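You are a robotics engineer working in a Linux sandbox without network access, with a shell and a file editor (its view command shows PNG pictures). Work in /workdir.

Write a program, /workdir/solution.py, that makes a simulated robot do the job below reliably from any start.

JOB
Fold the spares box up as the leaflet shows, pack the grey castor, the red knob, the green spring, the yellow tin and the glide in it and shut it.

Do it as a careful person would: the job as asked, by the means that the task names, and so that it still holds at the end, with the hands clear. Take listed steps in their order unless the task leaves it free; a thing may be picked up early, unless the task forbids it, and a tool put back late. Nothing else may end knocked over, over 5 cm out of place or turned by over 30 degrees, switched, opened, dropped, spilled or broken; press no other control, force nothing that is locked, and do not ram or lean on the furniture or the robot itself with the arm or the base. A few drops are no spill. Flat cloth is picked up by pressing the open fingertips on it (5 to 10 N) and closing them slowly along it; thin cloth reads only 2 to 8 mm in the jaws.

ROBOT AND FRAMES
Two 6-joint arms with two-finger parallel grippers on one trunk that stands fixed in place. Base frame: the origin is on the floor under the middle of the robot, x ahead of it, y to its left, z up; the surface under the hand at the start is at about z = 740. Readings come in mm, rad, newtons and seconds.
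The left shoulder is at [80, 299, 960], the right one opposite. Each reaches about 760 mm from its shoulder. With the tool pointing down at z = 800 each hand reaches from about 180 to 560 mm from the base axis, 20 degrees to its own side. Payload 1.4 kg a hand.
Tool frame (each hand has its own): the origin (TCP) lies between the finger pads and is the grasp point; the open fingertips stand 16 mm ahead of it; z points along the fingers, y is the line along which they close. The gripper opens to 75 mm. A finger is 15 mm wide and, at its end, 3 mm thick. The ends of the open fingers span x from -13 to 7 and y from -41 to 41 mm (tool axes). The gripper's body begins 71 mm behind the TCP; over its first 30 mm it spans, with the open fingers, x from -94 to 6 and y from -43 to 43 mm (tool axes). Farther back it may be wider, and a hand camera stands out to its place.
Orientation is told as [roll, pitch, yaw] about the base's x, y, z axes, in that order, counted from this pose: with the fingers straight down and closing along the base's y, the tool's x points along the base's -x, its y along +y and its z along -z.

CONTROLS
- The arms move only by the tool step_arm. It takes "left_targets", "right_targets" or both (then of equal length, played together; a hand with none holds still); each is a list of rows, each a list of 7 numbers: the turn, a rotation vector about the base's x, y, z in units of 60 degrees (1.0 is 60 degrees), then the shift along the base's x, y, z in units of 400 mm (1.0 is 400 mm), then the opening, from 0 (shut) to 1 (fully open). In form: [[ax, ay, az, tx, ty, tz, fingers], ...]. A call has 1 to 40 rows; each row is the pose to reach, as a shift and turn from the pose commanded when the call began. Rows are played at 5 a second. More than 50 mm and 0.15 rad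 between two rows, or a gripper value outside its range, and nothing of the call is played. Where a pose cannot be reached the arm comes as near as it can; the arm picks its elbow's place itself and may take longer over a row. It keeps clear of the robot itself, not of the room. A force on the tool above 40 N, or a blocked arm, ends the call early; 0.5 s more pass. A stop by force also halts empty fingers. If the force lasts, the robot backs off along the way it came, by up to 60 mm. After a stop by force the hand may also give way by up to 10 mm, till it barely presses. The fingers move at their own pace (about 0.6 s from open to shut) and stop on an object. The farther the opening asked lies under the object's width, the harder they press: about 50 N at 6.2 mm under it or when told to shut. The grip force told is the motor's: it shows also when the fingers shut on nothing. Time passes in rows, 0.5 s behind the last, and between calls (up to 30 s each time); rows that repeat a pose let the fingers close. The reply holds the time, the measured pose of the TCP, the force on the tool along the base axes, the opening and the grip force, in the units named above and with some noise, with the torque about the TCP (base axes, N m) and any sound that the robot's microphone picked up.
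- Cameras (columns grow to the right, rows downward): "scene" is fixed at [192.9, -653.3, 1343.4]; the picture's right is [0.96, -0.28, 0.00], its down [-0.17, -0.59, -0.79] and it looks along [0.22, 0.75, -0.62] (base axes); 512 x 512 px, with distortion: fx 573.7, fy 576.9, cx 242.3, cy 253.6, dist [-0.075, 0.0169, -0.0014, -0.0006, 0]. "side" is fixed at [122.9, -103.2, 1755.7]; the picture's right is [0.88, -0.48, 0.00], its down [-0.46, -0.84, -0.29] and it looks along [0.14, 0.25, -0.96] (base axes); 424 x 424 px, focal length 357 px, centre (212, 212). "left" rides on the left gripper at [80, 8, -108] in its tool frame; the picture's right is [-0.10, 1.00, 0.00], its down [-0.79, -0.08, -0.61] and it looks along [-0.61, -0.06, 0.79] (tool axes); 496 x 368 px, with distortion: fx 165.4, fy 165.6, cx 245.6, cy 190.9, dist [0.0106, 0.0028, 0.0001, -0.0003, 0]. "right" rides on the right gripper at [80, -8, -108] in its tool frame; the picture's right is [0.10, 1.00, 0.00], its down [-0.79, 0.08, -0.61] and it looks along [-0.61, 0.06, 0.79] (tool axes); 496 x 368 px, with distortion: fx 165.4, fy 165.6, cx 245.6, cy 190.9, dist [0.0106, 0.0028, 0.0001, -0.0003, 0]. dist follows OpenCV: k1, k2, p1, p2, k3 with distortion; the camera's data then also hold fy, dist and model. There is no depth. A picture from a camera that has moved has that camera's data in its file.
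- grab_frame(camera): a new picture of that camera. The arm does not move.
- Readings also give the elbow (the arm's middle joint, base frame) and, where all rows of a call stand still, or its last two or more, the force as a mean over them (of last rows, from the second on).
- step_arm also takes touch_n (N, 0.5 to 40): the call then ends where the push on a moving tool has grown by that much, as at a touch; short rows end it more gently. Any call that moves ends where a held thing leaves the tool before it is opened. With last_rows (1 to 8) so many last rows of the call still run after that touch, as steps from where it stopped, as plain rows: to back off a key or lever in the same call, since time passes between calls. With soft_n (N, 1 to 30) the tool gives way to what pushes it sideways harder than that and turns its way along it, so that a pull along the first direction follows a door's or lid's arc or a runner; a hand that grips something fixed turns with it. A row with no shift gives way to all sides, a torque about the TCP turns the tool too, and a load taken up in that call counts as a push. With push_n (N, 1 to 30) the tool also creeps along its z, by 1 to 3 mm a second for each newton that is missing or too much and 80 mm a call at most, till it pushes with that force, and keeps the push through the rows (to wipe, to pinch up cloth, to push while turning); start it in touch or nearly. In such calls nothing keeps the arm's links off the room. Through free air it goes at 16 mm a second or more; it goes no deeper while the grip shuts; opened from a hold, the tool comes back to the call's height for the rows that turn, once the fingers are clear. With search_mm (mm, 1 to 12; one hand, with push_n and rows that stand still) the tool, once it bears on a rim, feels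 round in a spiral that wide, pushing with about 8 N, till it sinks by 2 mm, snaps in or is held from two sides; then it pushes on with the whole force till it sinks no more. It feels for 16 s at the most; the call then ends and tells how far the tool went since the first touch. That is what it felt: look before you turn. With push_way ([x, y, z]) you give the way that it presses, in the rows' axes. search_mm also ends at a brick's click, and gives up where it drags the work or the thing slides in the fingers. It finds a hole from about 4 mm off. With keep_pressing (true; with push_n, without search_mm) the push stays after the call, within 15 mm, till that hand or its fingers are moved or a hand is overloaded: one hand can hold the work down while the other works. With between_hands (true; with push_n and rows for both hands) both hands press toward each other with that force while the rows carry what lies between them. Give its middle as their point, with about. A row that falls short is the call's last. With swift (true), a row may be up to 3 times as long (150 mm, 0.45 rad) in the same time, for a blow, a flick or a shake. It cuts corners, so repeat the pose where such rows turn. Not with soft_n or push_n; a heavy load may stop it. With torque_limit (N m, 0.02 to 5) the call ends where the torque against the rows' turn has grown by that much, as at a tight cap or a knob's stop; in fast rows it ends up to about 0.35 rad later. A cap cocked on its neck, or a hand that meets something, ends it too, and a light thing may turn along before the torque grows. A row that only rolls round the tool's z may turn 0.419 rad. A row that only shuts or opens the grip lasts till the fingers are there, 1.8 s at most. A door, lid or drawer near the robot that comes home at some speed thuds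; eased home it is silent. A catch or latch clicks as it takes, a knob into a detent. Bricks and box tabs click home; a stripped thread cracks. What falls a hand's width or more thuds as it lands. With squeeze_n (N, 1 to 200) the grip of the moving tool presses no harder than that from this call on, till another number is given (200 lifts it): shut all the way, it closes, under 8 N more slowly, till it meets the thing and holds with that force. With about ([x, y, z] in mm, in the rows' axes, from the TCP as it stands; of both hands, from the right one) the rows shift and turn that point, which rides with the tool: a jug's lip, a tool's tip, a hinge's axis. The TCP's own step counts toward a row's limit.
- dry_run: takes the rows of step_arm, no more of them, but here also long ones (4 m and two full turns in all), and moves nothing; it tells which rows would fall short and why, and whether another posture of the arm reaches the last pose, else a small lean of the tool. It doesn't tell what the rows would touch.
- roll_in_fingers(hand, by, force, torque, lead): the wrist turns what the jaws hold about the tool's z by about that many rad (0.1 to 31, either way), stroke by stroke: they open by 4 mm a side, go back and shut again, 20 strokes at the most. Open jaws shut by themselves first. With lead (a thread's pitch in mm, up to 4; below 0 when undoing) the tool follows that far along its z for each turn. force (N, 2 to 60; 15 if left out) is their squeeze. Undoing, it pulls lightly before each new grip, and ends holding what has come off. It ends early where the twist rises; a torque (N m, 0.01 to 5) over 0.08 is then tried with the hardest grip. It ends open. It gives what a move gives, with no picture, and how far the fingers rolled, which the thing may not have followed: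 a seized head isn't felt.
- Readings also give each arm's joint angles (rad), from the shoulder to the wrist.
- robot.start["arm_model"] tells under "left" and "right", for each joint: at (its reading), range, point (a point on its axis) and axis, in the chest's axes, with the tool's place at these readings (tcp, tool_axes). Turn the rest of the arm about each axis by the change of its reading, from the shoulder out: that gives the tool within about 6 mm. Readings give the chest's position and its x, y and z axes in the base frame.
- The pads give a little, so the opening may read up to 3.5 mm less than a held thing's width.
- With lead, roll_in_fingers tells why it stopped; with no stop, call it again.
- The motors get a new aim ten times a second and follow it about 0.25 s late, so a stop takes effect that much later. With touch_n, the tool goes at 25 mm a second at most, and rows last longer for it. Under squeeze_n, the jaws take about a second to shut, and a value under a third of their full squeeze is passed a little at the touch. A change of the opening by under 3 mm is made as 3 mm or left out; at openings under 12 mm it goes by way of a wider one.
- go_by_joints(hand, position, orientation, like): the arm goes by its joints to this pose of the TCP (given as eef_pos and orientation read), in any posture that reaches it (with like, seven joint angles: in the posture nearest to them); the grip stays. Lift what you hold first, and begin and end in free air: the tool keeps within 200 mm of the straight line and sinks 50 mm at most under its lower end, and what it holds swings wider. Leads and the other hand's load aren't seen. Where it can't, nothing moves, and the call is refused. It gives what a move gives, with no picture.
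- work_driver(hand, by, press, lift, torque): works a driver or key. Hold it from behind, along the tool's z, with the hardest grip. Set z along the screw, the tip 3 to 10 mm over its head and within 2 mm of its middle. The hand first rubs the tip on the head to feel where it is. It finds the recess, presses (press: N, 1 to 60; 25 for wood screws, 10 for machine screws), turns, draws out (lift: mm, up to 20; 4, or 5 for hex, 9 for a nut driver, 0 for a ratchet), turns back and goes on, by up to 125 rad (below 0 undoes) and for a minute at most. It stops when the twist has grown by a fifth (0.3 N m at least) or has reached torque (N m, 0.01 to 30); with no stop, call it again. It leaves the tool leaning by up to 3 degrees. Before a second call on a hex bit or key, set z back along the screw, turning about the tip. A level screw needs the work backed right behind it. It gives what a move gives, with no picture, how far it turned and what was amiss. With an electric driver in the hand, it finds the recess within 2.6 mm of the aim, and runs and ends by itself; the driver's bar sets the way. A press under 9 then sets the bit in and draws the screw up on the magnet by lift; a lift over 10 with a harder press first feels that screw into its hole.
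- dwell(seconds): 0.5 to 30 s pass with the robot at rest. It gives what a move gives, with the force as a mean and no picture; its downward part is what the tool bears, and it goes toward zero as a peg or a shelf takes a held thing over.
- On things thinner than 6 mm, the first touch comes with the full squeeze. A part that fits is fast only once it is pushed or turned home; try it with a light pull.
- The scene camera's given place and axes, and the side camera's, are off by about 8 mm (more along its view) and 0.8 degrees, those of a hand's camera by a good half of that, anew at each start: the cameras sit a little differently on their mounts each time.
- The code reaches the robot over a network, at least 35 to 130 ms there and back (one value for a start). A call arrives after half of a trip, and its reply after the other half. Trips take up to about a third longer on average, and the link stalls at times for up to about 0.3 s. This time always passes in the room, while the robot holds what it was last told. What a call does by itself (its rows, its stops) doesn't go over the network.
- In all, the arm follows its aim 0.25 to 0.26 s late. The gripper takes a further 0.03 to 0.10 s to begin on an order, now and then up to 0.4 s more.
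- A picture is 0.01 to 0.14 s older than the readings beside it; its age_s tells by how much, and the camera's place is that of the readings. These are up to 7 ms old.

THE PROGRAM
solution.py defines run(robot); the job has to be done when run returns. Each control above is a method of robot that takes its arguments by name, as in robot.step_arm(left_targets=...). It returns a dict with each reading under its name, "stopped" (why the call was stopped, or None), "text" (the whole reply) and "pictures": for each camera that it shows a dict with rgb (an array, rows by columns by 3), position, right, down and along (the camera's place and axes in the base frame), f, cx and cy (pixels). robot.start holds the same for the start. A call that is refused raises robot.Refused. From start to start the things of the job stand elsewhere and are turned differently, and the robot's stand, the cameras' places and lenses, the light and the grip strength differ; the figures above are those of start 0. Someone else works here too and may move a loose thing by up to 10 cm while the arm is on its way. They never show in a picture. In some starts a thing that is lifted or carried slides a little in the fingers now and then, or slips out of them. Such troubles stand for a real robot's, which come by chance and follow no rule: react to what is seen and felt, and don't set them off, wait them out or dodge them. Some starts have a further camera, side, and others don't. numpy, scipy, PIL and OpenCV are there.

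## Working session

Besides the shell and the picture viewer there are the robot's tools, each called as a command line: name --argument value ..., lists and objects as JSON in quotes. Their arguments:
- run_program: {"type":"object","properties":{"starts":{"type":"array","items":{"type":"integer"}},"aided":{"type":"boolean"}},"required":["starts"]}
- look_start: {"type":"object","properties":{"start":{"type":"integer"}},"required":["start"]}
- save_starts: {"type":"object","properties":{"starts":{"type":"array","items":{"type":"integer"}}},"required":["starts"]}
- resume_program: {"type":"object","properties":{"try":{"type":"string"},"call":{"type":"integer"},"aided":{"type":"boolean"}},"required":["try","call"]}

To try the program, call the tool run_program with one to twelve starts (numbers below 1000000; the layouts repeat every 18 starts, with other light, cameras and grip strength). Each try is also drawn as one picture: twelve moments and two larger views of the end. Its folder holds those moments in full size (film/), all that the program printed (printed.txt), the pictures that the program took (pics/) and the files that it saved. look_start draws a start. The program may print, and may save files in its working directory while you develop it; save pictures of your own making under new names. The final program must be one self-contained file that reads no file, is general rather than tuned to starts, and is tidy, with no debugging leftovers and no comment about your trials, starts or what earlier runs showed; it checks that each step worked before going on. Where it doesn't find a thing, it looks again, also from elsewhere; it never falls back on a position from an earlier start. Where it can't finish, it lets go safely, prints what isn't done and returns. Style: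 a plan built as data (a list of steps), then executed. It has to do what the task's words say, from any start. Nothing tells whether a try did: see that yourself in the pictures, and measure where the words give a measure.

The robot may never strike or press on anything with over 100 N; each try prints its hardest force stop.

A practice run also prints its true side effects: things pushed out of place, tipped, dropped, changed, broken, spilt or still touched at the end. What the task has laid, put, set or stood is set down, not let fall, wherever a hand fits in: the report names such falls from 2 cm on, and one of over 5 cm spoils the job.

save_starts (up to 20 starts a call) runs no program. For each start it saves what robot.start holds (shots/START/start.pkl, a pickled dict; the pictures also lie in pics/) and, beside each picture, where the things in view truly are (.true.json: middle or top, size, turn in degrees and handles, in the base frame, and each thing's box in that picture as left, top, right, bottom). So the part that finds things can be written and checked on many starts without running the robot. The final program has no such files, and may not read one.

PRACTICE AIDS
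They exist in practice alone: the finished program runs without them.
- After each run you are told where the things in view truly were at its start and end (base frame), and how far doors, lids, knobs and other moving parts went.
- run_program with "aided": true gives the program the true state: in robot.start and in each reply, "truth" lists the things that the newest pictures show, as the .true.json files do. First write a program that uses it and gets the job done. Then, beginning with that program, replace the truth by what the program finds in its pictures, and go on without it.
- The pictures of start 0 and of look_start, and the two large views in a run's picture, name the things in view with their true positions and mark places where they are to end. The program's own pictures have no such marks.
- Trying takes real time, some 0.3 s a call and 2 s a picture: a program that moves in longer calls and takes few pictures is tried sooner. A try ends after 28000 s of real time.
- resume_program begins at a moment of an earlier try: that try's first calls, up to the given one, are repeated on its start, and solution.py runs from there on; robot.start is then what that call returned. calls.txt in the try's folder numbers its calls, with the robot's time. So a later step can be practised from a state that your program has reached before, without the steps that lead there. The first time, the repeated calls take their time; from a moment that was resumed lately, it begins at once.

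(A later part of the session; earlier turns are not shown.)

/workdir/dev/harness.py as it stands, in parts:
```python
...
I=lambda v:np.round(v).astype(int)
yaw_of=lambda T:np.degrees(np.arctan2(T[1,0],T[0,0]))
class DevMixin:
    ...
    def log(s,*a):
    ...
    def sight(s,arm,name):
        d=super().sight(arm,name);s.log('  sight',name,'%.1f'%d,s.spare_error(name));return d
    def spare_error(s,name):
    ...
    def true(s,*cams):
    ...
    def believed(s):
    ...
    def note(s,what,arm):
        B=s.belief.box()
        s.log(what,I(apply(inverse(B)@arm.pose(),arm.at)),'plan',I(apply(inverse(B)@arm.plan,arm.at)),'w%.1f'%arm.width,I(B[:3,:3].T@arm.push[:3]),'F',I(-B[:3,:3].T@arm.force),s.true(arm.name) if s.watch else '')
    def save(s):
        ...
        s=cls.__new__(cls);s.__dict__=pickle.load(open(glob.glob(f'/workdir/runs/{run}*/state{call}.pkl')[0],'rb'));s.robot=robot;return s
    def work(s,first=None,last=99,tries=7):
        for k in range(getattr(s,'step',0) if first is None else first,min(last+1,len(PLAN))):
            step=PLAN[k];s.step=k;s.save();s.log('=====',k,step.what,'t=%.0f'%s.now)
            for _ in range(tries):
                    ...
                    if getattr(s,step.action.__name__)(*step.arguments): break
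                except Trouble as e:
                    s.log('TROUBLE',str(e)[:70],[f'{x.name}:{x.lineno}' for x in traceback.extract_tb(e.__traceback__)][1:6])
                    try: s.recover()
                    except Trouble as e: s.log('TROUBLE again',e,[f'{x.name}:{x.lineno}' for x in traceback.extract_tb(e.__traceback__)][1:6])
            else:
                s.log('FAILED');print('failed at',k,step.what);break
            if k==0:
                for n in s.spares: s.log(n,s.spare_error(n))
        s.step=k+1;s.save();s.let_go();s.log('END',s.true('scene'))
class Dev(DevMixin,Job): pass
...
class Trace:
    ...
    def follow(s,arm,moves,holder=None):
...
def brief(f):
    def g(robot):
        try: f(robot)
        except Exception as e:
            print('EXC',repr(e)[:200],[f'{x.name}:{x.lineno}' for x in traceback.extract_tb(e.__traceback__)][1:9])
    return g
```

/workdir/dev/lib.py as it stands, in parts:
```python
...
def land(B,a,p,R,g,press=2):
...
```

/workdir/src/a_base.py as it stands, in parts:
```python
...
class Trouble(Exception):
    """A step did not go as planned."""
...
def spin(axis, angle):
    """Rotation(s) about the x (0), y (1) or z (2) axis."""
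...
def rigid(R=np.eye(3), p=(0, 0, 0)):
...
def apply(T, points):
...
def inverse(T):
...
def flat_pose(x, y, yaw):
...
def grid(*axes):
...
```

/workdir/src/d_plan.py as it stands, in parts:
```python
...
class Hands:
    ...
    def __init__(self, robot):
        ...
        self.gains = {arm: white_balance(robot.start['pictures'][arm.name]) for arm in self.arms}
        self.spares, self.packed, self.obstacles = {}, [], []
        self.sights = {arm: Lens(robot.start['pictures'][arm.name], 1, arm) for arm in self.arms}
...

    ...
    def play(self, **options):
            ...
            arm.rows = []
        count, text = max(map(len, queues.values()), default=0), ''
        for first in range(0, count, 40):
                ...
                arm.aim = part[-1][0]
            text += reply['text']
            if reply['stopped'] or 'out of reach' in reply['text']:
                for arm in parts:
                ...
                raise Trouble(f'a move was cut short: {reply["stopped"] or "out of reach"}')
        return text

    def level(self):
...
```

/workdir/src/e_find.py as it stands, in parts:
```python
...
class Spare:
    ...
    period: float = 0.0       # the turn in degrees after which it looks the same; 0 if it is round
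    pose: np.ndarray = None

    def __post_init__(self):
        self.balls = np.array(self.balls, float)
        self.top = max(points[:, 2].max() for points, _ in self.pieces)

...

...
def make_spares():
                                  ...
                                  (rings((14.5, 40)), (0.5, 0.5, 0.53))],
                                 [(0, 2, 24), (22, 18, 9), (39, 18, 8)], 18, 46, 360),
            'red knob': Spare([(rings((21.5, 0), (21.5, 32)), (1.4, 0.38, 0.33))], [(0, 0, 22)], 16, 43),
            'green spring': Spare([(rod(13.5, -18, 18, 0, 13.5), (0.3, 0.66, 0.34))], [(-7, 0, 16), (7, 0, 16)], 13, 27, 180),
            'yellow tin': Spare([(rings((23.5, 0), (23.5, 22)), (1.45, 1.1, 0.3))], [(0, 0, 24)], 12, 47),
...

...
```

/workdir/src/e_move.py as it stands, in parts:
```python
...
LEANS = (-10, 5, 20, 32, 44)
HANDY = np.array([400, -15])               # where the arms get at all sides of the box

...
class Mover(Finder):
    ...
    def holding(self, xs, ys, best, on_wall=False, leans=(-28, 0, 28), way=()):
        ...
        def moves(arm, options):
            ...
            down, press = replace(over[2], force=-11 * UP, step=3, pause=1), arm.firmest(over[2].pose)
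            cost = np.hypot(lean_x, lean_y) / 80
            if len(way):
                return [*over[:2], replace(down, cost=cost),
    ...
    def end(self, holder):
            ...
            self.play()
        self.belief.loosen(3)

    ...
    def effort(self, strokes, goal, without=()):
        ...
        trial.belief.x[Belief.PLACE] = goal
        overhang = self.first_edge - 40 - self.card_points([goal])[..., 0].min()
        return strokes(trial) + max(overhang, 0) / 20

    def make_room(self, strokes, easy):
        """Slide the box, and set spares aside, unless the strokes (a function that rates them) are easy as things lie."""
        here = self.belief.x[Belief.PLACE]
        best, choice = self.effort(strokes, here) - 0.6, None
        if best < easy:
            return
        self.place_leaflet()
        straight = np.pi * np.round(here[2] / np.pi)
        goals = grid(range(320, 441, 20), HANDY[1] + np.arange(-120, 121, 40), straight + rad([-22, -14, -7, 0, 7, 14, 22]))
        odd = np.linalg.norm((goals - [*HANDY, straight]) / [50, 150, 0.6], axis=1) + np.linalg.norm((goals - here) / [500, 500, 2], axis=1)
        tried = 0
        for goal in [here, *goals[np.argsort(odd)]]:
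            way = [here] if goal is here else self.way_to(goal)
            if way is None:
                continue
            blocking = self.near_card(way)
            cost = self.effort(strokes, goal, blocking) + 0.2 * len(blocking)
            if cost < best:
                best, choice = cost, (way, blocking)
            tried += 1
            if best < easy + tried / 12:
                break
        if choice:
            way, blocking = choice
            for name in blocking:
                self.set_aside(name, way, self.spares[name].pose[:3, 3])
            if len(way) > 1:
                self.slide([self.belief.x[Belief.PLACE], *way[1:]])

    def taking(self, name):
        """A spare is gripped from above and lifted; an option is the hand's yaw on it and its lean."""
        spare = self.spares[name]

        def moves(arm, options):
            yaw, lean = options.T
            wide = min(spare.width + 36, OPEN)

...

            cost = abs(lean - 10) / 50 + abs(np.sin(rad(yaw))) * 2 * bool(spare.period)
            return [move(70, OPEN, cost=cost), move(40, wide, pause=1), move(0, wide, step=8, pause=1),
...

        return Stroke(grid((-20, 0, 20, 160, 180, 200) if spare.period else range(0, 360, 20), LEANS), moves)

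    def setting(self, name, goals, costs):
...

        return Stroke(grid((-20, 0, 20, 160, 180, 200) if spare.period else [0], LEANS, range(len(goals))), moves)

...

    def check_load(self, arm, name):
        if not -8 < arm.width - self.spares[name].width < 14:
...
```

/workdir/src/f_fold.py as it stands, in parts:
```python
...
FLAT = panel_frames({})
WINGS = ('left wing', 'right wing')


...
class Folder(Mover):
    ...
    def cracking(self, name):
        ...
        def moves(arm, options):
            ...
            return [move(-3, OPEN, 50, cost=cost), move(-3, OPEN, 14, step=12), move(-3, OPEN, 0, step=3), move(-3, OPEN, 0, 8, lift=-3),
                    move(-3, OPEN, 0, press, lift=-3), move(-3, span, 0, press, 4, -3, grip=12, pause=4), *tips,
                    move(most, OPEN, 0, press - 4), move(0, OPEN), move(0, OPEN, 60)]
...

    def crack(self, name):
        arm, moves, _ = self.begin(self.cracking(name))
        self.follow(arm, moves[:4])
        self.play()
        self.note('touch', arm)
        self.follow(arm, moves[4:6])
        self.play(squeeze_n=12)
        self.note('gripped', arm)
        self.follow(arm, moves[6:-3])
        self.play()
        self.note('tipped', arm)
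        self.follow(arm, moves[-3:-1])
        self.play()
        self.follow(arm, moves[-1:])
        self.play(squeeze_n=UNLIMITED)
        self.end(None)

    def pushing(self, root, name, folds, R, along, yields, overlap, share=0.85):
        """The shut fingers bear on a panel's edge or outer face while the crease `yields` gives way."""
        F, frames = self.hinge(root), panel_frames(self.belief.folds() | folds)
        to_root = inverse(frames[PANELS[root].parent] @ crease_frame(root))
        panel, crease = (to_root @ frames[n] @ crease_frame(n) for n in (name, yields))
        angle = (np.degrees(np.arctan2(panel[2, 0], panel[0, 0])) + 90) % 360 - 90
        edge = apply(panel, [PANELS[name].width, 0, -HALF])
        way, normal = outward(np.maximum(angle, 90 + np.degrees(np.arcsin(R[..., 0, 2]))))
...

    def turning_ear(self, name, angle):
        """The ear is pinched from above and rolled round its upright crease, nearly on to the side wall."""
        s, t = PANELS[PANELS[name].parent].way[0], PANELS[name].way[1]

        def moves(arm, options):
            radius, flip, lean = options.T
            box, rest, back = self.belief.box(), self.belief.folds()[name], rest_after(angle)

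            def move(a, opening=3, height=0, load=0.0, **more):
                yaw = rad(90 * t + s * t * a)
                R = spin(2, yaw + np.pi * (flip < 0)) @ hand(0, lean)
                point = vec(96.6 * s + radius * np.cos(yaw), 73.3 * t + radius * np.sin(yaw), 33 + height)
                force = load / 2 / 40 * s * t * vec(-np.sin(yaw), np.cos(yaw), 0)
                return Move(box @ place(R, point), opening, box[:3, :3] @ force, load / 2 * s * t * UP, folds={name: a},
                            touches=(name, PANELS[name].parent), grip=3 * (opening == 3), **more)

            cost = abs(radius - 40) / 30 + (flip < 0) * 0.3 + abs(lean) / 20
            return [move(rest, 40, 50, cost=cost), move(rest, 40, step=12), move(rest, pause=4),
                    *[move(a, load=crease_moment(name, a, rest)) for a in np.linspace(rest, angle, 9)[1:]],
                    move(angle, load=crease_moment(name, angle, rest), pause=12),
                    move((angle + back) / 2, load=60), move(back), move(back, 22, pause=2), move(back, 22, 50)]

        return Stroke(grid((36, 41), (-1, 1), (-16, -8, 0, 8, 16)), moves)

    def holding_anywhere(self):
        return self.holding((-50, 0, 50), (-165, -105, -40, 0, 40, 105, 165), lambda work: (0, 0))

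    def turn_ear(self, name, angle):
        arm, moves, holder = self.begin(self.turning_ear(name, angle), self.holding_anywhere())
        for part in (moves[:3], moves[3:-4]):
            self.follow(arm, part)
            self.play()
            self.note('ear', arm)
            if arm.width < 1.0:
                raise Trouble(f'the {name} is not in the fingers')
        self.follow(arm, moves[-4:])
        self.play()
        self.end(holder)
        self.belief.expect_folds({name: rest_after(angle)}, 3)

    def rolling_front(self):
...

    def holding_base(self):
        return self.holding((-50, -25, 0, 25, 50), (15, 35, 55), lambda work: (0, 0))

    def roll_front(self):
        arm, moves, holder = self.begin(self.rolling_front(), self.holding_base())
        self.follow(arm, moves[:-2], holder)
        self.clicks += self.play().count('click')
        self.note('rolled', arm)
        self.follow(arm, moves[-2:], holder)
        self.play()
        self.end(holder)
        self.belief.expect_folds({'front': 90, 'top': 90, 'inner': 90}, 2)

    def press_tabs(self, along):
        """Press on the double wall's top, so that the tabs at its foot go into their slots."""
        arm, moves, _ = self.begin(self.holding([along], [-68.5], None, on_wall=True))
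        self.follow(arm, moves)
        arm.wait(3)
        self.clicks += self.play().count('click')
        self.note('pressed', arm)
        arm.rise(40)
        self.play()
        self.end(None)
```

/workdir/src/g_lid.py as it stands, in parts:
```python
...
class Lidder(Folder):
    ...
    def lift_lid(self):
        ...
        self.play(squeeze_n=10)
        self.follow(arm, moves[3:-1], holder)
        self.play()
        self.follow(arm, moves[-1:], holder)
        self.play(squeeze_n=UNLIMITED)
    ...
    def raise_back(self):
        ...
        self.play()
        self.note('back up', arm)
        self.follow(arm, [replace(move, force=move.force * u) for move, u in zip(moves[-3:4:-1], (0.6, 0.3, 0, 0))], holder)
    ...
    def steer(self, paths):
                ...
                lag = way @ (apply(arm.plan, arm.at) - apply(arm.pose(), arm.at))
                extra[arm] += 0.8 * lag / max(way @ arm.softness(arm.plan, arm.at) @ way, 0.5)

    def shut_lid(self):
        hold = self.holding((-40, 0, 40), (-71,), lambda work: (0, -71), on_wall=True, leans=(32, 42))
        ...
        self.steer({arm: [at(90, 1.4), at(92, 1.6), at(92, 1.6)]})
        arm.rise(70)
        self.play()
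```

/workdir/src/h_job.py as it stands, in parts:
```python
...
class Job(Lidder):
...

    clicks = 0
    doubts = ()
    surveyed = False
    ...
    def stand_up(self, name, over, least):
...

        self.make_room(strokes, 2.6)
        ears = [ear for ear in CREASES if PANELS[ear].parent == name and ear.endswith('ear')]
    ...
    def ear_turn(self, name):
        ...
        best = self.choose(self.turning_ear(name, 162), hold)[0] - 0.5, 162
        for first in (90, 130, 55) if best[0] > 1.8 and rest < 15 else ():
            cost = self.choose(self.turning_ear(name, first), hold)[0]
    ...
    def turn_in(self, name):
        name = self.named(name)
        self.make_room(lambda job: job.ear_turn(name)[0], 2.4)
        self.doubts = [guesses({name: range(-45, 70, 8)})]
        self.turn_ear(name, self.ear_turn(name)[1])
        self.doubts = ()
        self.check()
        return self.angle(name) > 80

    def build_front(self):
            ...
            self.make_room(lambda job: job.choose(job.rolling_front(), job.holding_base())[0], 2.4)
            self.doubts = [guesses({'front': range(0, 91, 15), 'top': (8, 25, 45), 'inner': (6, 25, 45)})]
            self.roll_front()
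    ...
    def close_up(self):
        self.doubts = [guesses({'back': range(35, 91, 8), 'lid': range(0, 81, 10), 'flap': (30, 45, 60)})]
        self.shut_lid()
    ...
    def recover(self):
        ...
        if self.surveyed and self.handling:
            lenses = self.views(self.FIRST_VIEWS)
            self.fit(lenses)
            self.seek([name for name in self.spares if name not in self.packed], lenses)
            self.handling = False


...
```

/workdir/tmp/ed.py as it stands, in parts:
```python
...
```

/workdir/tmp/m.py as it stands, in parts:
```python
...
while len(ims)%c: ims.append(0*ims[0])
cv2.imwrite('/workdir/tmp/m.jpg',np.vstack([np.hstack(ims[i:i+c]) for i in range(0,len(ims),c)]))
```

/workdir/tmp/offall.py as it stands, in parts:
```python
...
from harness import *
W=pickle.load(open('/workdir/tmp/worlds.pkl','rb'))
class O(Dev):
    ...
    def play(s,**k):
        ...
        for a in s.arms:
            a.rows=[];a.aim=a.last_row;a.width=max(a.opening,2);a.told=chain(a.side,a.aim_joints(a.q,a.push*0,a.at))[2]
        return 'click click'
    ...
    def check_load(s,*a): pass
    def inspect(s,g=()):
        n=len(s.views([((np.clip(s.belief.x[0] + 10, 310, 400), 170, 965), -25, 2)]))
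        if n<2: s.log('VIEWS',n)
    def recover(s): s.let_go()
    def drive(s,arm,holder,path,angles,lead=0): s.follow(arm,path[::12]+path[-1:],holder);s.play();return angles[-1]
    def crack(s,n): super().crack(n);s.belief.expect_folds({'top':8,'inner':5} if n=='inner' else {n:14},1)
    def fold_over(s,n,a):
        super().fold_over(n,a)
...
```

```bash
cd /workdir && export OMP_NUM_THREADS=1 OPENBLAS_NUM_THREADS=1 && cat > tmp/e1.py <<'E'
import sys; sys.path.insert(0,'/workdir/dev')
from harness import *
# clearance of the fingers from the side wall while an ear is turned
for flip in (1,-1):
  for radius in (38,43):
    for tilt in (-30,-20,0):
      for z in (33,40):
        o=[]
        for a in (140,150,156,162):
            yaw=rad(90+a);R=spin(2,yaw)@hand(180*(flip<0),tilt)
            T=place(R,vec(96.6+radius*np.cos(yaw),73.3+radius*np.sin(yaw),z))
            f=FINGER[:,:3]+[0,1.5,0];P=apply(T,np.vstack([f,f*[1,-1,1]]))
            fr=panel_frames({'right side':88})
            o.append((card_distance(P,'right side',fr['right side'])-np.tile(FINGER[:,3],2)).min())
        print(flip,radius,tilt,z,np.round(o,1))
E
python3 tmp/e1.py
```

```text
1 38 -30 33 [17.5 12.2  8.8  5.3]
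1 38 -30 40 [17.7 12.5  9.1  5.6]
1 38 -20 33 [17.  11.9  8.5  5.1]
1 38 -20 40 [17.3 12.1  8.8  5.4]
1 38 0 33 [15.7 10.3  7.   3.5]
1 38 0 40 [16.3 11.1  7.8  4.4]
1 43 -30 33 [20.7 14.7 10.9  6.9]
1 43 -30 40 [21.  15.  11.1  7.1]
1 43 -20 33 [20.2 14.4 10.6  6.7]
1 43 -20 40 [20.5 14.6 10.8  6.9]
1 43 0 33 [18.9 12.8  9.   5. ]
1 43 0 40 [19.5 13.6  9.9  6. ]
-1 38 -30 33 [13.1  8.6  5.8  2.9]
-1 38 -30 40 [13.6  9.3  6.6  4.1]
-1 38 -20 33 [9.9 7.  4.5 1.9]
-1 38 -20 40 [11.3  7.4  4.9  2.3]
-1 38 0 33 [-0.6 -1.8 -1.8 -2.4]
-1 38 0 40 [5.4 4.7 2.6 0.4]
-1 43 -30 33 [16.3 11.1  7.8  4.4]
-1 43 -30 40 [16.7 11.7  8.5  5.4]
-1 43 -20 33 [12.2  9.5  6.5  3.4]
-1 43 -20 40 [14.5  9.8  6.9  3.8]
-1 43 0 33 [ 2.4  0.1 -1.1 -1.8]
-1 43 0 40 [6.7 5.7 4.6 2. ]
```

```bash
cd /workdir && cp -r src /tmp/src_bak1 && cat > tmp/a1.py <<'E'
import sys; sys.path.insert(0,'/workdir/tmp')
from ed import *
# crack: retry in place
sub('f_fold.py',"move(-3, span, 0, press, 4, -3, grip=12, pause=4), *tips,","move(-3, span, 0, press, 4, -3, grip=22, pause=5), *tips,")
between('f_fold.py',"    def crack(self, name):","    def pushing(",'''    def crack(self, name):
        arm, moves, _ = self.begin(self.cracking(name))
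        for retry in range(3):
            outwards = rigid(p=2.5 * retry * self.hinge(name)[:3, 0])
            *land, press, grip = [replace(m, pose=outwards @ m.pose, torque=m.torque * (1 + 2 * retry)) for m in moves[1:6]]
            self.follow(arm, land)
            self.play()
            self.note('touch', arm)
            self.follow(arm, [press, grip])
            self.play(squeeze_n=12)
            self.note('gripped', arm)
            if arm.width > 53 or retry == 2:
                break
            self.follow(arm, [replace(press, pause=2), land[1]])
        self.follow(arm, moves[6:-3])
        self.play()
        self.note('tipped', arm)
        self.follow(arm, moves[-3:-1])
        self.play()
        self.follow(arm, moves[-1:])
        self.play(squeeze_n=UNLIMITED)
        self.end(None)

''')
between('f_fold.py',"    def turning_ear(","    def holding_base(",'''    def turning_ear(self, name, angle):
        """The ear is pinched from above and rolled round its upright crease, nearly on to the side wall."""
        s, t = PANELS[PANELS[name].parent].way[0], PANELS[name].way[1]

        def moves(arm, options):
            depth, flip, tilt, lean = options.T
            box, rest, back = self.belief.box(), self.belief.folds()[name], rest_after(angle)

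            def move(a, opening=3, height=0, load=0.0, **more):
                yaw = rad(90 * t + s * t * a)
                point = vec(96.6 * s + 41 * np.cos(yaw), 73.3 * t + 41 * np.sin(yaw), WALL - depth + height)
                force = load / 2 / 41 * s * t * vec(-np.sin(yaw), np.cos(yaw), 0)
                return Move(box @ place(spin(2, yaw) @ hand(flip, tilt, lean), point), opening, box[:3, :3] @ force,
                            load / 2 * s * t * UP, folds={name: a}, touches=(name,), grip=3 * (opening == 3), **more)

            cost = (20 - depth) / 30 + abs(tilt) / 100 + abs(lean) / 20
            return [move(rest, 40, 50, cost=cost), move(rest, 36, step=12), move(rest, pause=4),
                    *[move(a, load=crease_moment(name, a, rest)) for a in np.linspace(rest, angle, 9)[1:]],
                    move(angle, load=crease_moment(name, angle, rest), pause=6),
                    move((angle + back) / 2, load=60), move(back), move(back, 22, pause=2), move(back, 22, 50)]

        return Stroke(grid((14, 20), (0, 180), (-24, -12, 0, 12), (-9, 0, 9)), moves)

    def holding_anywhere(self):
        return self.holding((-50, 0, 50), (-165, -105, -40, 0, 40, 105, 165), lambda work: (0, 0))

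    def ear_angle(self, name, arm):
        """How far an ear is turned, going by the place of the fingers that hold it."""
        s, t = PANELS[PANELS[name].parent].way[0], PANELS[name].way[1]
        x, y, _ = apply(inverse(self.belief.box()) @ arm.pose(), TIP) * [s, t, 1] - [96.6, 73.3, 0]
        return (np.degrees(np.arctan2(-x, y)) + 90) % 360 - 90

    def turn_ear(self, name, angle):
        arm, moves, holder = self.begin(self.turning_ear(name, angle), self.holding_anywhere())
        for part in (moves[:3], moves[3:-4]):
            self.follow(arm, part)
            self.play()
            self.note('ear', arm)
            if arm.width < 1.0:
                raise Trouble(f'the {name} is not in the fingers')
        for more in (1.5, 2.0):
            if self.ear_angle(name, arm) < angle - 5:
                self.follow(arm, [replace(moves[-5], force=more * moves[-5].force, torque=more * moves[-5].torque)])
                self.play()
                self.note('ear more', arm)
        reached = min(self.ear_angle(name, arm) + 2, angle)
        self.follow(arm, moves[-4:])
        self.play()
        self.end(holder)
        self.belief.expect_folds({name: rest_after(reached)}, 3)

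    def rolling_front(self):
        """One finger raises the front and rolls the inner wall over; then both squeeze the double wall at its foot."""
        span = 52
        touches = (*FRONT, 'left tab', 'right tab', 'left front ear', 'right front ear', 'base')

        def moves(arm, options):
            along, flip, lean = options.T
            F, R = self.hinge('front'), spin(0, rad(lean)) @ hand(90 * flip)
            front, top, inner = rest = [max(self.belief.folds()[name], 0) for name in FRONT]

            def lift(angles, yields='front', overlap=16, share=0.85):
                move = self.pushing('front', 'inner', dict(zip(FRONT, angles)), R, along, yields, overlap, share)
                return replace(move, pose=rigid(p=F[:3, 0] * span / 2) @ move.pose, opening=span, touches=touches,
                               at=vec(0, flip * span / 2, TIP[2]), step=16)

            def straddle(angle, opening, height, down=0, **more):
                pose = place(R, vec(3 - opening / 2, along, height + stands_out(R, -UP, 4)))
                return Move(F @ pose, opening, -down * UP, folds=dict(zip(FRONT, (90, 90, angle))), touches=touches,
                            step=12, **more)

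            first, away = lift(rest), F[:3, 0]
            path = [clear(first, 12 * away + 70 * UP, cost=abs(along) / 100 + abs(lean) / 25),
                    clear(first, 12 * away + 8 * UP, step=20), clear(first, 12 * away, step=4), replace(first, step=4)]
            if front < 15:
                front, low = 22, lift((22, top, inner), overlap=8)
                path += [*[lift((a, top + 7, inner + 6), overlap=8) for a in (8, 18, 30, 42, 54)],
                         lift((36, top + 3, inner + 3), overlap=8, share=0.3), clear(low, 5 * away),
                         clear(lift((22, top, inner)), 5 * away, step=4)]
            return [*path, *[lift((a, top + 7, inner + 6)) for a in np.linspace(front + 8, 90, 6)],
                    *[lift((90, a, max(15, inner)), 'top') for a in (30, 45, 60, 75) if a > top + 7],
                    straddle(20, 46, 41, 3), straddle(33, 42, 30, 5), straddle(50, 39, 17, 7), straddle(60, 37, 4, 8, pause=1),
                    straddle(70, 28, 5), straddle(80, 19, 5), straddle(90, 10, 6, grip=10, pause=4),
                    straddle(90, 26, 8, pause=2), straddle(90, 26, 85)]

        return Stroke(grid((-20, 0, 20), (-1, 1), range(-24, 25, 8)), moves)

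''')
between('f_fold.py',"    def roll_front(self):","    def press_tabs(",'''    def roll_front(self):
        arm, moves, holder = self.begin(self.rolling_front(), self.holding_base())
        sink, squeeze = moves[-6], moves[-5:-2]
        self.follow(arm, moves[:-6], holder)
        for attempt in range(4):
            for down in (8, 13, 18):
                self.follow(arm, [replace(sink, force=-down * UP)], holder)
                self.play()
                self.note('sunk', arm)
                if apply(arm.pose(), TIP)[2] < apply(sink.pose, TIP)[2] + 6 - 2 * attempt:
                    break
            self.follow(arm, squeeze, holder)
            self.clicks += self.play().count('click')
            self.note('rolled', arm)
            if arm.width < 13:
                break
        self.follow(arm, moves[-2:], holder)
        self.play()
        self.end(holder)
        self.belief.expect_folds(dict.fromkeys(FRONT, 90), 2)

''')
sub('f_fold.py',"WINGS = ('left wing', 'right wing')","WINGS = ('left wing', 'right wing')\nFRONT = ('front', 'top', 'inner')")
# make_room loops
between('e_move.py',"    def make_room(self","    def taking(",'''    def make_room(self, strokes, easy):
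        """Slide the box, and set spares aside, unless the strokes (a function that rates them) are easy as things lie."""
        for _ in range(3):
            cost = self.effort(strokes, self.belief.x[Belief.PLACE]) - 0.6
            if cost < easy:
                return
            self.place_leaflet()
            cost, way, blocking = self.better_place(strokes, cost, easy)
            if way is None:
                return
            for name in blocking:
                self.set_aside(name, way, self.spares[name].pose[:3, 3])
            if len(way) > 1:
                self.slide([self.belief.x[Belief.PLACE], *way[1:]])
            easy = max(easy, cost) + 0.3

    def better_place(self, strokes, cost, easy):
        """What the strokes cost at a better place for the box, the way there, and the spares that are in that way."""
        here, best, tried = self.belief.x[Belief.PLACE], (cost, None, ()), 0
        straight = np.pi * np.round(here[2] / np.pi)
        goals = grid(range(325, 446, 20), HANDY[1] + np.arange(-120, 121, 40), straight + rad([-22, -14, -7, 0, 7, 14, 22]))
        odd = (np.linalg.norm((goals - [*HANDY, straight]) / [50, 150, 0.6], axis=1)
               + np.linalg.norm((goals - here) / [500, 500, 2], axis=1))
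        for goal in [here, *goals[np.argsort(odd)]]:
            way = [here] if goal is here else self.way_to(goal)
            blocking = way and self.near_card(way)
            if way is None or (goal is here and not blocking):
                continue
            cost, tried = self.effort(strokes, goal, blocking) + 0.2 * len(blocking), tried + 1
            if cost < best[0]:
                best = cost, way, blocking
            if best[0] < easy + tried / 12 or tried > 24:
                break
        return best

''')
sub('e_move.py',"HANDY = np.array([400, -15]) ","HANDY = np.array([405, -15]) ",
"self.belief.loosen(3)","self.belief.loosen(4)",
"cost = abs(lean - 10) / 50 + abs(np.sin(rad(yaw))) * 2 * bool(spare.period)","cost = abs(lean - 10) / 50 + np.minimum(abs(np.sin(rad(yaw))) * 2, 0.8) * bool(spare.period)",
"return Stroke(grid((-20, 0, 20, 160, 180, 200) if spare.period else range(0, 360, 20), LEANS), moves)","return Stroke(grid(spare.grips or range(0, 360, 20), LEANS), moves)",
"return Stroke(grid((-20, 0, 20, 160, 180, 200) if spare.period else [0], LEANS, range(len(goals))), moves)","return Stroke(grid(spare.grips or [0], LEANS, range(len(goals))), moves)")
sub('e_find.py',"    pose: np.ndarray = None\n\n    def __post_init__(self):\n        self.balls","    grips: tuple = ()         # the hand's yaws on it that give a good hold, if it is not round\n    pose: np.ndarray = None\n\n    def __post_init__(self):\n        self.grips = (*self.grips, *np.add(self.grips, 180))\n        self.balls",
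"(39, 18, 8)], 18, 46, 360)","(39, 18, 8)], 18, 45, 360, (-20, 0, 20, 40, 60))","13, 27, 180)","13, 27, 180, (-20, 0, 20))")
sub('h_job.py',"self.make_room(strokes, 2.6)","self.make_room(strokes, 2.9)",
"for first in (90, 130, 55) if best[0] > 1.8 and rest < 15 else ():","for first in (90, 130, 55) if best[0] > 2.4 and rest < 15 else ():",
"""        self.make_room(lambda job: job.ear_turn(name)[0], 2.4)
        self.doubts = [guesses({name: range(-45, 70, 8)})]
        self.turn_ear(name, self.ear_turn(name)[1])
        self.doubts = ()
        self.check()
        return self.angle(name) > 80
""","""        self.make_room(lambda job: job.ear_turn(name)[0], 2.9)
        self.doubts = [guesses({name: range(-45, 70, 8)})]
        self.turn_ear(name, self.ear_turn(name)[1])
        return self.angle(name) > 80
""",
"self.doubts = [guesses({'front': range(0, 91, 15), 'top': (8, 25, 45), 'inner': (6, 25, 45)})]",
"self.doubts = [[dict(zip(FRONT, (front, *bends))) for front in range(0, 60, 8)\n                            for bends in ((8, 5), (22, 8), (36, 14), (46, 32), (68, 32))]]")
sub('dev/harness.py',"""            else:
                s.log('FAILED');print('failed at',k,step.what);break
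""","""                if time.time()-t0>limit*60: break
            else:
                s.log('FAILED');print('failed at',k,step.what)
                if k in stop: break
            if time.time()-t0>limit*60: s.log('TIMEUP');print('time up at',k);break
""","def work(s,first=None,last=99,tries=7):\n","def work(s,first=None,last=99,tries=7,limit=999,stop=(0,1,2)):\n        t0=time.time()\n",
"s.log('=====',k,step.what,'t=%.0f'%s.now)","s.log('=====',k,step.what,'t=%.0f'%s.now,'real=%.0f'%(time.time()-t0))",
"    def check_load(s","    def turn_ear(s,*a):\n        super().turn_ear(*a);s.log('B',s.believed());s.log('T',s.true('scene',*['side']*('side' in s.robot.start['pictures']),'left','right') if s.aided else '')\n    def check_load(s")
sub('tmp/offall.py',"""    def inspect(s,g=()):
        n=len(s.views([((np.clip(s.belief.x[0] + 10, 310, 400), 170, 965), -25, 2)]))
        if n<2: s.log('VIEWS',n)
""","""    def inspect(s,g=()):
        n=len(s.view_box([name for guesses in g for name in guesses[0]]))
        if n<2: s.log('VIEWS',n)
    def ear_angle(s,*a): return 170
    def roll_front(s): s.tiny=1;super().roll_front();s.tiny=0
    def crack_w(s): pass
""","a.width=max(a.opening,2);","a.width=max(a.opening,2)+10*(a.opening==48);")
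E
python3 tmp/a1.py && export OMP_NUM_THREADS=1 OPENBLAS_NUM_THREADS=1 && (timeout 560 python3 tmp/offall.py 4 > tmp/o4.txt 2>&1 & timeout 560 python3 tmp/offall.py 6 > tmp/o6.txt 2>&1; wait); for f in 4 6; do grep -v -E "view|^0 B|^0 T $" tmp/o$f.txt | sed 's/  */ /g;s/\[ /[/g;s/\. / /g;s/^0 //' | cut -c1-150; done
```

```text
##### 4
===== 0 find the blank and the spares t=0 real=0
grey castor [277 -302]/5
red knob [263 -222]/73
green spring [606 -134]/-108
yellow tin [490 369]/127
glide [667 225]/153
===== 1 fold the far side wall up t=59 real=1
room 1 380,-38,2:2.3 1s
choose cracking 0.45 right [0 1 0 47.] None 0.1s
room 1 380,-38,2:2.1 1s
choose folding_over 2.11 right [0 0 12 20.] [-25 30 45 0 -28.] 0.7s
===== 2 fold the near side wall up t=153 real=8
aside red knob
plan_carry red knob right [340 5.] 43 0.1s
choose setting 1.3 right [0 5 0.] None 0.0s
slide [380 -38 2] [405 -15 7]
choose holding 0.0 right [-35 -105 -45 0 0.] [0 215 45 0 0.] 0.3s
room 5 380,-38,2:7.5 380,-38,2:7.5* 405,-15,0:3.2* 405,-15,7:2.7* 405,-15,7:3.0 6s
choose cracking 0.82 right [0 1 0 27.] None 0.1s
room 1 405,-15,7:2.6 1s
choose folding_over 2.63 left [61.3 90 -12 20 ] [-5 -62 -90 -20 28.] 0.6s
===== 3 lift the edge of the front t=280 real=19
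room 1 405,-15,7:0.3 0s
choose cracking 0.26 right [-12 -1 0 47.] None 0.1s
===== 4 turn the far front ear in t=306 real=20
room 1 405,-15,7:2.6 3s
choose turning_ear 1.58 right [14 180 0 0.] [0 40 45 0 -28.] 0.4s
room 1 405,-15,7:2.1 0s
choose turning_ear 2.59 right [14 180 0 -9.] [0 40 45 0 -28.] 0.5s
===== 5 turn the far back ear in t=358 real=29
room 1 405,-15,7:2.8 3s
choose turning_ear 1.48 left [14 180 0 0.] [0 0 0 0 28.] 0.4s
room 1 405,-15,7:2.3 1s
choose turning_ear 2.83 left [14 180 0 9.] [-50 -40 -45 0 28.] 0.6s
===== 6 turn the near front ear in t=411 real=37
room 1 405,-15,7:2.0 3s
choose turning_ear 1.05 right [20 180 0 0.] [0 0 -90 -20 -28.] 0.8s
room 1 405,-15,7:1.5 0s
choose turning_ear 2.04 right [14 0 12 0.] [0 40 -45 0 -28.] 0.4s
===== 7 turn the near back ear in t=470 real=44
room 1 405,-15,7:2.3 3s
choose turning_ear 2.29 right [20 0 12 0.] [50 105 90 -20 -28.] 0.6s
room 1 405,-15,7:1.7 1s
choose turning_ear 2.22 left [14 0 12 0.] [0 -40 45 0 28.] 0.6s
===== 8 raise the front and roll the inner wall in till its tabs click t=532 real=54
room 1 405,-15,7:1.0 0s
choose rolling_front 1.01 right [0 1 0.] [0 15 0 0 -28.] 0.5s
route left None 0.5s
===== 9 fold the far wing up t=592 real=59
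room 1 405,-15,7:2.0 0s
choose cracking 0.04 left [217 1 0 47.] None 0.1s
room 1 405,-15,7:1.9 0s
choose folding_over 1.94 left [217 -60 0 0.] [-60 142 135 0 0.] 0.4s
===== 10 fold the near wing up t=671 real=64
slide [405 -15 7] [405 -15 0]
choose holding 0.01 right [-35 -35 90 0 0.] [0 215 45 0 0.] 0.1s
room 3 405,-15,7:3.6 405,-15,0:2.4 405,-15,0:2.4 4s
choose cracking 0.13 left [-217 1 0 47.] None 0.1s
room 1 405,-15,0:2.3 1s
choose folding_over 2.35 right [-217 -90 -12 -20.] [30 260 0 20 -28.] 0.6s
===== 11 fold the flap up t=789 real=73
room 1 405,-15,0:2.0 0s
choose cracking 0.35 left [31.7 1 0 47 ] None 0.1s
room 1 405,-15,0:1.9 0s
choose folding_over 1.86 left [0 -30 0 0.] [0 160 45 0 28.] 0.4s
===== 12 raise the back wall t=854 real=78
room 1 405,-15,0:1.0 0s
choose lifting_lid 0.95 left [-1 220 1 -30 0.5] [0 15 45 0 28.] 0.3s
choose swinging_lid 1.87 left [0 -30 -42 0.] [0 -10 0 0 28.] 0.2s
===== 13 pack the grey castor t=935 real=84
plan_carry grey castor right [240 5.] 163 1.7s
choose setting 0.79 right [240 5 1.] None 0.0s
===== 14 pack the red knob t=962 real=86
plan_carry red knob right [340 5.] 50 0.1s
choose setting 0.89 right [0 5 0.] None 0.0s
===== 15 pack the green spring t=986 real=86
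plan_carry green spring right [180 32.] 30 0.6s
choose setting 1.03 right [180 32 1.] None 0.0s
===== 16 pack the yellow tin t=1005 real=87
plan_carry yellow tin left [240 5.] 27 0.1s
choose setting 0.8 left [0 5 1.] None 0.0s
===== 17 pack the glide t=1032 real=90
plan_carry glide left [200 32.] 100 0.2s
choose setting 0.37 left [0 32 7.] None 0.0s
===== 18 shut the lid t=1059 real=91
choose swinging_lid 0.72 left [0 -30 -42 0.] [0 -71 -45 0 32.] 0.2s
route right None 0.3s
choose tucking 0.14 right [0 -45 0 0.] None 0.0s
END 0 0 None
cpu 94
##### 6
===== 0 find the blank and the spares t=0 real=0
grey castor [377 -402]/5
red knob [696 -206]/-106
green spring [550 -446]/-69
yellow tin [391 208]/70
glide [525 245]/-43
===== 1 fold the far side wall up t=59 real=1
aside yellow tin
plan_carry yellow tin left [240 5.] 41 0.1s
choose setting 1.58 left [0 5 0.] None 0.0s
aside glide
plan_carry glide left [40 20.] 37 0.0s
choose setting 0.83 left [0 20 0.] None 0.0s
slide [499 -163 -2] [425 -55 0]
choose holding 0.06 right [-35 -105 90 0 0.] [0 215 -135 0 0.] 0.1s
room 27 499,-163,-2:inf 499,-163,-2:inf** 405,-15,0:5.6** 405,-95,-7:5.0** 405,-95,7:6.0* 425,-55,0:4.6 19s
choose cracking 0.51 right [-30.6 1 0 47 ] None 0.1s
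room 12 425,-55,0:4.3 405,-15,0:5.3 405,-55,0:5.0 425,-55,0:4.3 405,25,-7:5.5** 405,25,7:5.2* 8s
choose folding_over 2.76 right [0 -60 12 20.] [-55 30 -135 20 0.] 0.6s
===== 2 fold the near side wall up t=235 real=32
room 1 425,-55,0:3.1 1s
choose cracking 0.6 right [0 1 0 37.] None 0.1s
room 1 425,-55,0:2.7 1s
choose folding_over 1.18 left [0 90 -12 20.] [-5 0 -90 -20 28.] 0.7s
===== 3 lift the edge of the front t=306 real=39
room 1 425,-55,0:1.2 0s
choose cracking 0.24 right [-12 -1 0 47.] None 0.1s
===== 4 turn the far front ear in t=332 real=40
room 2 425,-55,0:3.6 405,-15,0:4.4 6s
choose turning_ear 3.11 right [20 180 -24 0.] [-50 105 45 0 -28.] 0.4s
===== 5 turn the far back ear in t=364 real=50
room 7 425,-55,0:3.9 405,-15,0:4.8 405,-55,0:4.9 405,-15,7:6.1 405,-55,7:6.2 405,-55,-7:4.9 15s
choose turning_ear 1.66 left [20 180 -12 -9.] [0 -40 135 0 28.] 0.4s
room 1 425,-55,0:3.4 0s
choose turning_ear 2.99 left [20 180 -12 9.] [-50 -40 -45 0 28.] 0.3s
===== 6 turn the near front ear in t=429 real=69
room 1 425,-55,0:3.2 2s
choose turning_ear 1.13 right [20 180 0 0.] [0 40 0 0 0.] 0.4s
room 1 425,-55,0:2.7 0s
choose turning_ear 2.21 right [14 0 12 0.] [0 40 -45 0 -28.] 0.3s
===== 7 turn the near back ear in t=490 real=74
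room 1 425,-55,0:3.1 3s
choose turning_ear 0.6 left [20 180 -12 0.] [0 0 45 0 28.] 0.7s
route right None 0.4s
room 1 425,-55,0:2.6 1s
choose turning_ear 2.2 left [14 0 12 0.] [0 -40 45 0 28.] 0.6s
===== 8 raise the front and roll the inner wall in till its tabs click t=553 real=83
room 1 425,-55,0:2.3 0s
choose rolling_front 1.35 right [0 1 0.] [-25 15 0 0 -28.] 0.4s
===== 9 fold the far wing up t=611 real=87
room 5 425,-55,0:3.8 405,-15,0:4.7 405,-55,0:4.0 405,-15,-7:4.6 405,-15,7:5.3 2s
choose cracking 0.05 left [217 -1 0 47.] None 0.1s
room 5 425,-55,0:3.8 405,-15,0:4.7 405,-55,0:4.0 405,-15,-7:4.5 405,-15,7:5.2 1s
choose folding_over 2.83 left [217 0 12 -20.] [-60 142 -45 0 0.] 0.2s
===== 10 fold the near wing up t=710 real=95
room 1 425,-55,0:2.8 1s
choose cracking 0.43 left [-217 -1 0 37.] None 0.1s
room 1 425,-55,0:2.5 1s
choose folding_over 1.62 right [-197.3 -90 -12 -20 ] [0 200 90 -20 -28.] 0.6s
===== 11 fold the flap up t=782 real=100
room 1 425,-55,0:1.5 0s
choose cracking 0.36 left [31.7 1 0 47 ] None 0.1s
room 1 425,-55,0:1.3 0s
choose folding_over 1.33 left [31.7 -90 -24 0 ] [-60 160 -45 0 0.] 0.4s
===== 12 raise the back wall t=845 real=105
room 1 425,-55,0:1.0 0s
choose lifting_lid 1.0 left [-1 220 1 -30 0.5] [0 15 45 0 28.] 0.3s
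choose swinging_lid 1.66 left [0 -30 -42 0.] [25 15 135 -20 38.] 0.2s
===== 13 pack the grey castor t=932 real=109
plan_carry grey castor right [0 5.] 138 1.7s
choose setting 0.34 right [0 5 0.] None 0.0s
===== 14 pack the red knob t=956 real=111
plan_carry red knob right [100 44.] 12 0.1s
choose setting 1.42 right [0 44 21.] None 0.0s
===== 15 pack the green spring t=980 real=111
plan_carry green spring right [0 20.] 51 0.5s
choose setting 0.91 right [0 20 1.] None 0.0s
===== 16 pack the yellow tin t=1004 real=112
plan_carry yellow tin left [20 5.] 11 0.1s
choose setting 0.91 left [0 5 2.] None 0.0s
===== 17 pack the glide t=1030 real=114
plan_carry glide left [0 20.] 117 0.2s
choose setting 0.14 left [0 20 3.] None 0.0s
===== 18 shut the lid t=1056 real=116
choose swinging_lid 0.72 left [0 -30 -42 0.] [0 -71 -45 0 32.] 0.2s
route right None 0.2s
choose tucking 0.14 right [0 -45 0 0.] None 0.0s
END 0 0 None
cpu 119
```

```bash
cd /workdir && export OMP_NUM_THREADS=1 OPENBLAS_NUM_THREADS=1 && (nohup python3 tmp/offall.py 14,0,1,2,3,5,7,8 > tmp/oA.txt 2>&1 &) ; cat tmp/sv.py | head -30; python3 - <<'E'
import sys; sys.path.insert(0,'/workdir/dev')
from harness import *
W=pickle.load(open('/workdir/tmp/worlds.pkl','rb'))
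for i in range(18):
    w=W[i];o=apply(flat_pose(*w['box']),edge_points(panel_frames({})))
    print(i,I(w['box']*np.array([1,1,57.3])),'first',round(o[:,0].min()),'minspare',round(min(p[0,3] for p in w['spares'].values())),'leaf',I(w['leaflet'][:2,3]),round(yaw_of(w['leaflet'])))
E
```

```text
from tape import *
import ortho as O
from e_find import *
def load(i,fit=True):
    J=Dev(Replay(i));V=[]
    def note(a,L): L.hidden=O.hidden(J,L);L.arm=a;L.bent=a.bent_joints();V.append(L)
    for a in J.arms:
        L=Lens(J.robot.start['pictures'][a.name],J.gains[a]);L.pose=J.belief.camera(a,a.bent_joints(),J.belief.x);note(a,L)
    for p,yaw,lx,ly in POSES:
        for a in J.arms: a.go(place(hand(yaw*a.side,lx,ly*a.side),np.array(p)*[1,a.side,1]),step=45).wait(2)
        J.play()
        for a in J.arms: note(a,J.picture(a))
    t=time.time()
    ev=sum(card_evidence(L) for L in V[:6]);ev=np.clip(ev,-1,1)
    sc,pl=best_match([(ev,card_pattern(np.array([0,0,1e4]),{}))],rad(np.arange(-180,180,4)))
    b=truth(i)['spares box'];tr=np.array([*b['centre'][:2],b['yaw']])
    J.belief.expect([0,1,2],pl,[15,15,.06]);J.belief.expect_folds({k:0 for k in CREASES},.3);sh=[]
    t1=time.time()
    for L in V:
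        L.arm.bent_joints=lambda L=L:L.bent
        sh.append(J.belief.see_card(L.arm,L));del L.arm.bent_joints
    for L in V: L.pose=J.belief.camera(L.arm,L.bent,J.belief.x*(np.arange(len(J.belief.x))<Belief.JITTER[0]))
    k=np.array([1,1,57.296])
    print(i,'%.2f'%sc,pl*k-tr,J.belief.x[:3]*k-tr,(np.array(sh)*100).astype(int),'%.1f %.1f'%(t1-t,time.time()-t1))
    J.robot=None
    return J,V
if __name__=='__main__':
    for i in range(18): pickle.dump(load(i),open(f'/workdir/tmp/sv{i}.pkl','wb'))
0 [341  47 -12] first 174 minspare 216 leaf [595 113] 0
1 [343 -37  25] first 116 minspare 227 leaf [531  79] 6
2 [325 -40  -9] first 162 minspare 227 leaf [558  96] -8
3 [379 -30  -9] first 216 minspare 227 leaf [566 122] 9
4 [380 -38   2] first 228 minspare 263 leaf [659 -66] 2
5 [323 -19 -24] first 142 minspare 203 leaf [570 121] 8
6 [ 499 -163   -2] first 347 minspare 377 leaf [ 755 -164] 0
7 [ 409 -158   -7] first 249 minspare 277 leaf [627  12] -2
8 [444 -48 -14] first 274 minspare 327 leaf [668  47] 15
9 [ 378 -168    4] first 223 minspare 252 leaf [576 -60] -3
10 [ 323 -126  -28] first 139 minspare 227 leaf [579 -17] 3
11 [344  61  -9] first 181 minspare 220 leaf [600  51] -3
12 [ 434 -121  -15] first 263 minspare 277 leaf [ 625 -110] -7
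13 [447  -7  -8] first 285 minspare 272 leaf [625 154] 3
14 [ 268   21 -162] first 93 minspare 227 leaf [ 533 -131] 0
15 [410  18  -3] first 257 minspare 327 leaf [632  19] 0
16 [466 -51 -11] first 300 minspare 377 leaf [766   0] 0
17 [ 384 -124   17] first 182 minspare 255 leaf [641 -13] -2
```

```bash
cd /workdir && python3 - <<'E'
import sys; sys.path.insert(0,'/workdir/dev')
from harness import *
ims=[]
for i in (6,16,15,8,7,0):
    st=pickle.load(open(f'/workdir/shots/{i}/start.pkl','rb'))
    L=Lens(st['pictures']['scene'],1,None);im=np.clip(L.image[...,::-1],0,255).astype('u1').copy()
    for x in (100,150,200,250,300):
        P=apply(inverse(L.pose),vec(x,np.linspace(-450,400,30),740))
        for u in L.pixels(P): cv2.circle(im,tuple(np.round(u).astype(int)),1,(0,0,255) if x%100==0 else (0,255,0),-1)
    cv2.putText(im,str(i),(5,25),0,1,(0,255,255),2);ims.append(im[:,:380])
cv2.imwrite('tmp/m.jpg',cv2.resize(np.vstack([np.hstack(ims[:3]),np.hstack(ims[3:])]),None,fx=.85,fy=.85))
E
```

```text
(no output)
```

View /workdir/tmp/m.jpg

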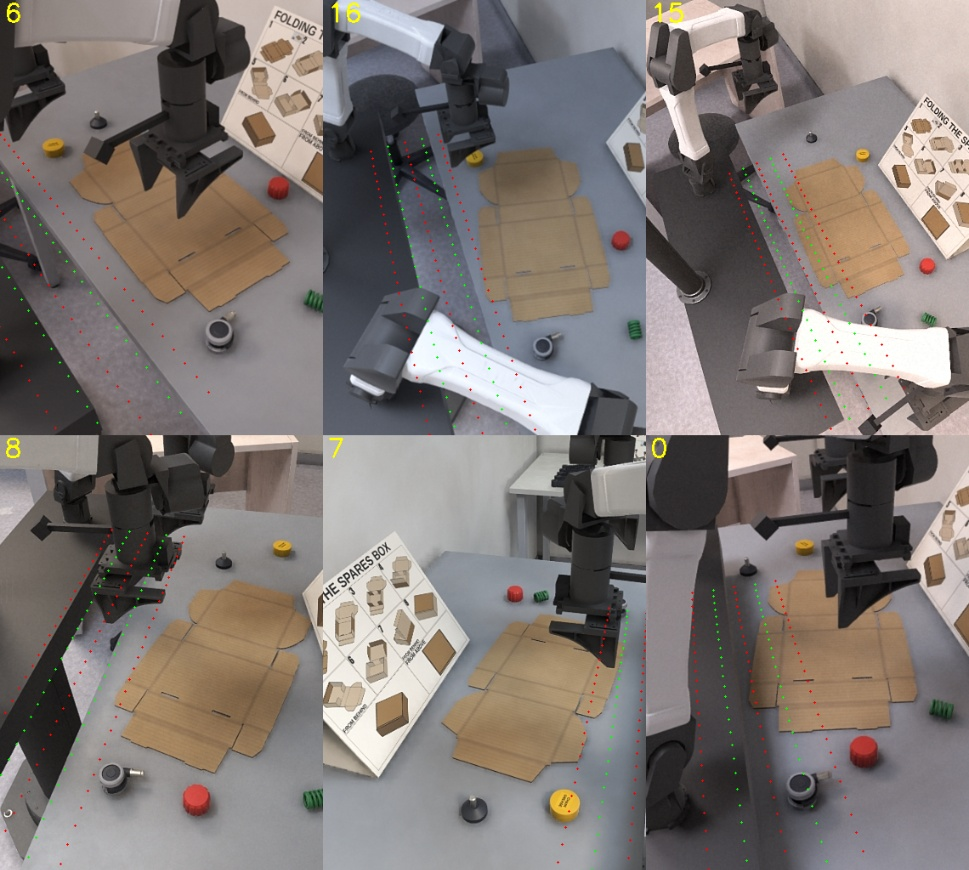

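```bash
cd /workdir && cat > tmp/a2.py <<'E'
import sys; sys.path.insert(0,'/workdir/tmp')
from ed import *
sub('e_move.py',"""        overhang = self.first_edge - 40 - self.card_points([goal])[..., 0].min()
        return strokes(trial) + max(overhang, 0) / 20""","""        return strokes(trial) + max(self.first_edge + 50 - goal[0], 0) / 20  # the base stays where table was seen""",
"cost = np.hypot(lean_x, lean_y) / 80\n","cost = np.hypot(lean_x, lean_y) / 80 + on_wall * np.cos(rad(yaw)) ** 2 / 2\n")
sub('d_plan.py',"count, text = max(map(len, queues.values()), default=0), ''","count = max(map(len, queues.values()), default=0)",
"            text += reply['text']\n","            self.clicks += reply['text'].count('click')\n","        return text\n","",
"self.spares, self.packed, self.obstacles = {}, [], []","self.spares, self.packed, self.obstacles, self.clicks = {}, [], [], 0")
sub('f_fold.py',"self.clicks += self.play().count('click')","self.play()",
"        sink, squeeze = moves[-6], moves[-5:-2]\n","        sink, squeeze, self.clicks = moves[-6], moves[-5:-2], 0\n",
"[along], [-68.5], None","[along], [-71], None","self.note('sunk'","self.note('*sunk'","self.note('rolled'","self.note('*rolled'","self.note('pressed'","self.note('*pressed'",
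"        self.play()\n        return reached\n","        self.play()\n        self.note('*driven', arm)\n        return reached\n")
sub('g_lid.py',"self.note('back up'","self.note('*back up'",
"""                extra[arm] += 0.8 * lag / max(way @ arm.softness(arm.plan, arm.at) @ way, 0.5)
""","""                extra[arm] += 0.8 * lag / max(way @ arm.softness(arm.plan, arm.at) @ way, 0.5)
                self.note('#' * (arm is list(paths)[0]) + f'steer {[round(v) for k, v in move.folds.items() if k in ("lid", "flap")]}', arm)
""","""        arm.rise(70)
        self.play()
""","""        arm.rise(70)
        self.play()
        self.end(None)
        self.belief.expect_folds({'back': 88, 'lid': 93, 'flap': 85}, 3)
""","""        self.follow(arm, moves[3:-1], holder)
        self.play()
""","""        self.note('wing', arm)
        self.follow(arm, moves[3:6], holder)
        self.play()
        self.note('*lifted', arm)
        self.follow(arm, moves[6:-1], holder)
        self.play()
""")
sub('h_job.py',"    clicks = 0\n","","'lid': range(0, 81, 10), 'flap': (30, 45, 60)","'lid': range(0, 91, 10), 'flap': (35, 55)",
"""        self.doubts = ()
        if not self.in_box(name):""","""        self.doubts = ()
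        if self.spares[name].pose is None:
            self.find_loose()
        if not self.in_box(name):""",
"""            lenses = self.views(self.FIRST_VIEWS)
            self.fit(lenses)
            self.seek([name for name in self.spares if name not in self.packed], lenses)
            self.handling = False
""","""            self.find_loose()

    def find_loose(self):
        lenses = self.views(self.FIRST_VIEWS)
        self.fit(lenses)
        self.seek([name for name in self.spares if name not in self.packed], lenses)
        self.handling = False
""")
sub('dev/harness.py',"s.true(arm.name) if s.watch else '')","s.true(arm.name,'scene') if what[0]=='*' else s.true('scene') if what[0]=='#' else '')",
"                except Trouble as e:\n                    s.log('TROUBLE',str(e)[:70]","                except Exception as e:\n                    s.log('TROUBLE' if isinstance(e,Trouble) else 'CRASH',str(e)[:70]",
"                    except Trouble as e: s.log('TROUBLE again'","                    except Exception as e: s.log('TROUBLE again'",
"d=super().sight(arm,name);s.log","""match=Spare.match;sc=[]
        def spy(sp,lens,*a,**k):
            r=match(sp,lens,*a,**k);sc.append('%.2f'%r[0]);cv2.imwrite(f's{lens.n:03d}.jpg',np.clip(lens.image[...,::-1],0,255).astype('u1'));return r
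        Spare.match=spy
        try: d=super().sight(arm,name)
        finally: Spare.match=match;s.log('  score',*sc)
        s.log""")
E
python3 tmp/a2.py; cat > solution.py <<'E'
import sys; sys.path.insert(0,'/workdir/dev')
from harness import *
@brief
def run(robot):
    Dev(robot).work(tries=5,limit=62)
E
export OMP_NUM_THREADS=1 OPENBLAS_NUM_THREADS=1; timeout 500 python3 tmp/offall.py 16 > tmp/o6.txt 2>&1; grep -E "=====|TROUBLE|CRASH|FAILED|Error|slide|aside|cpu|VIEWS|####" tmp/o6.txt tmp/oA.txt -h | grep -v "=====" | cut -c1-200
```

```text
##### 16
0 aside yellow tin
0 aside glide
0 slide [466 -51 -11] [405 -15  -7]
0 slide [405 -15  -7] [405 -15   7]
0 FAILED
0 slide [405 -15   7] [405 -15   0]
cpu 110
##### 14
0 aside yellow tin
0 aside glide
0 slide [ 268   21 -162] [ 405   65 -194]
0 aside red knob
0 slide [ 405   65 -194] [ 385  -15 -187]
0 slide [ 385  -15 -187] [ 405  -15 -194]
0 slide [ 405  -15 -194] [ 405  -15 -180]
cpu 110
##### 0
0 aside red knob
```

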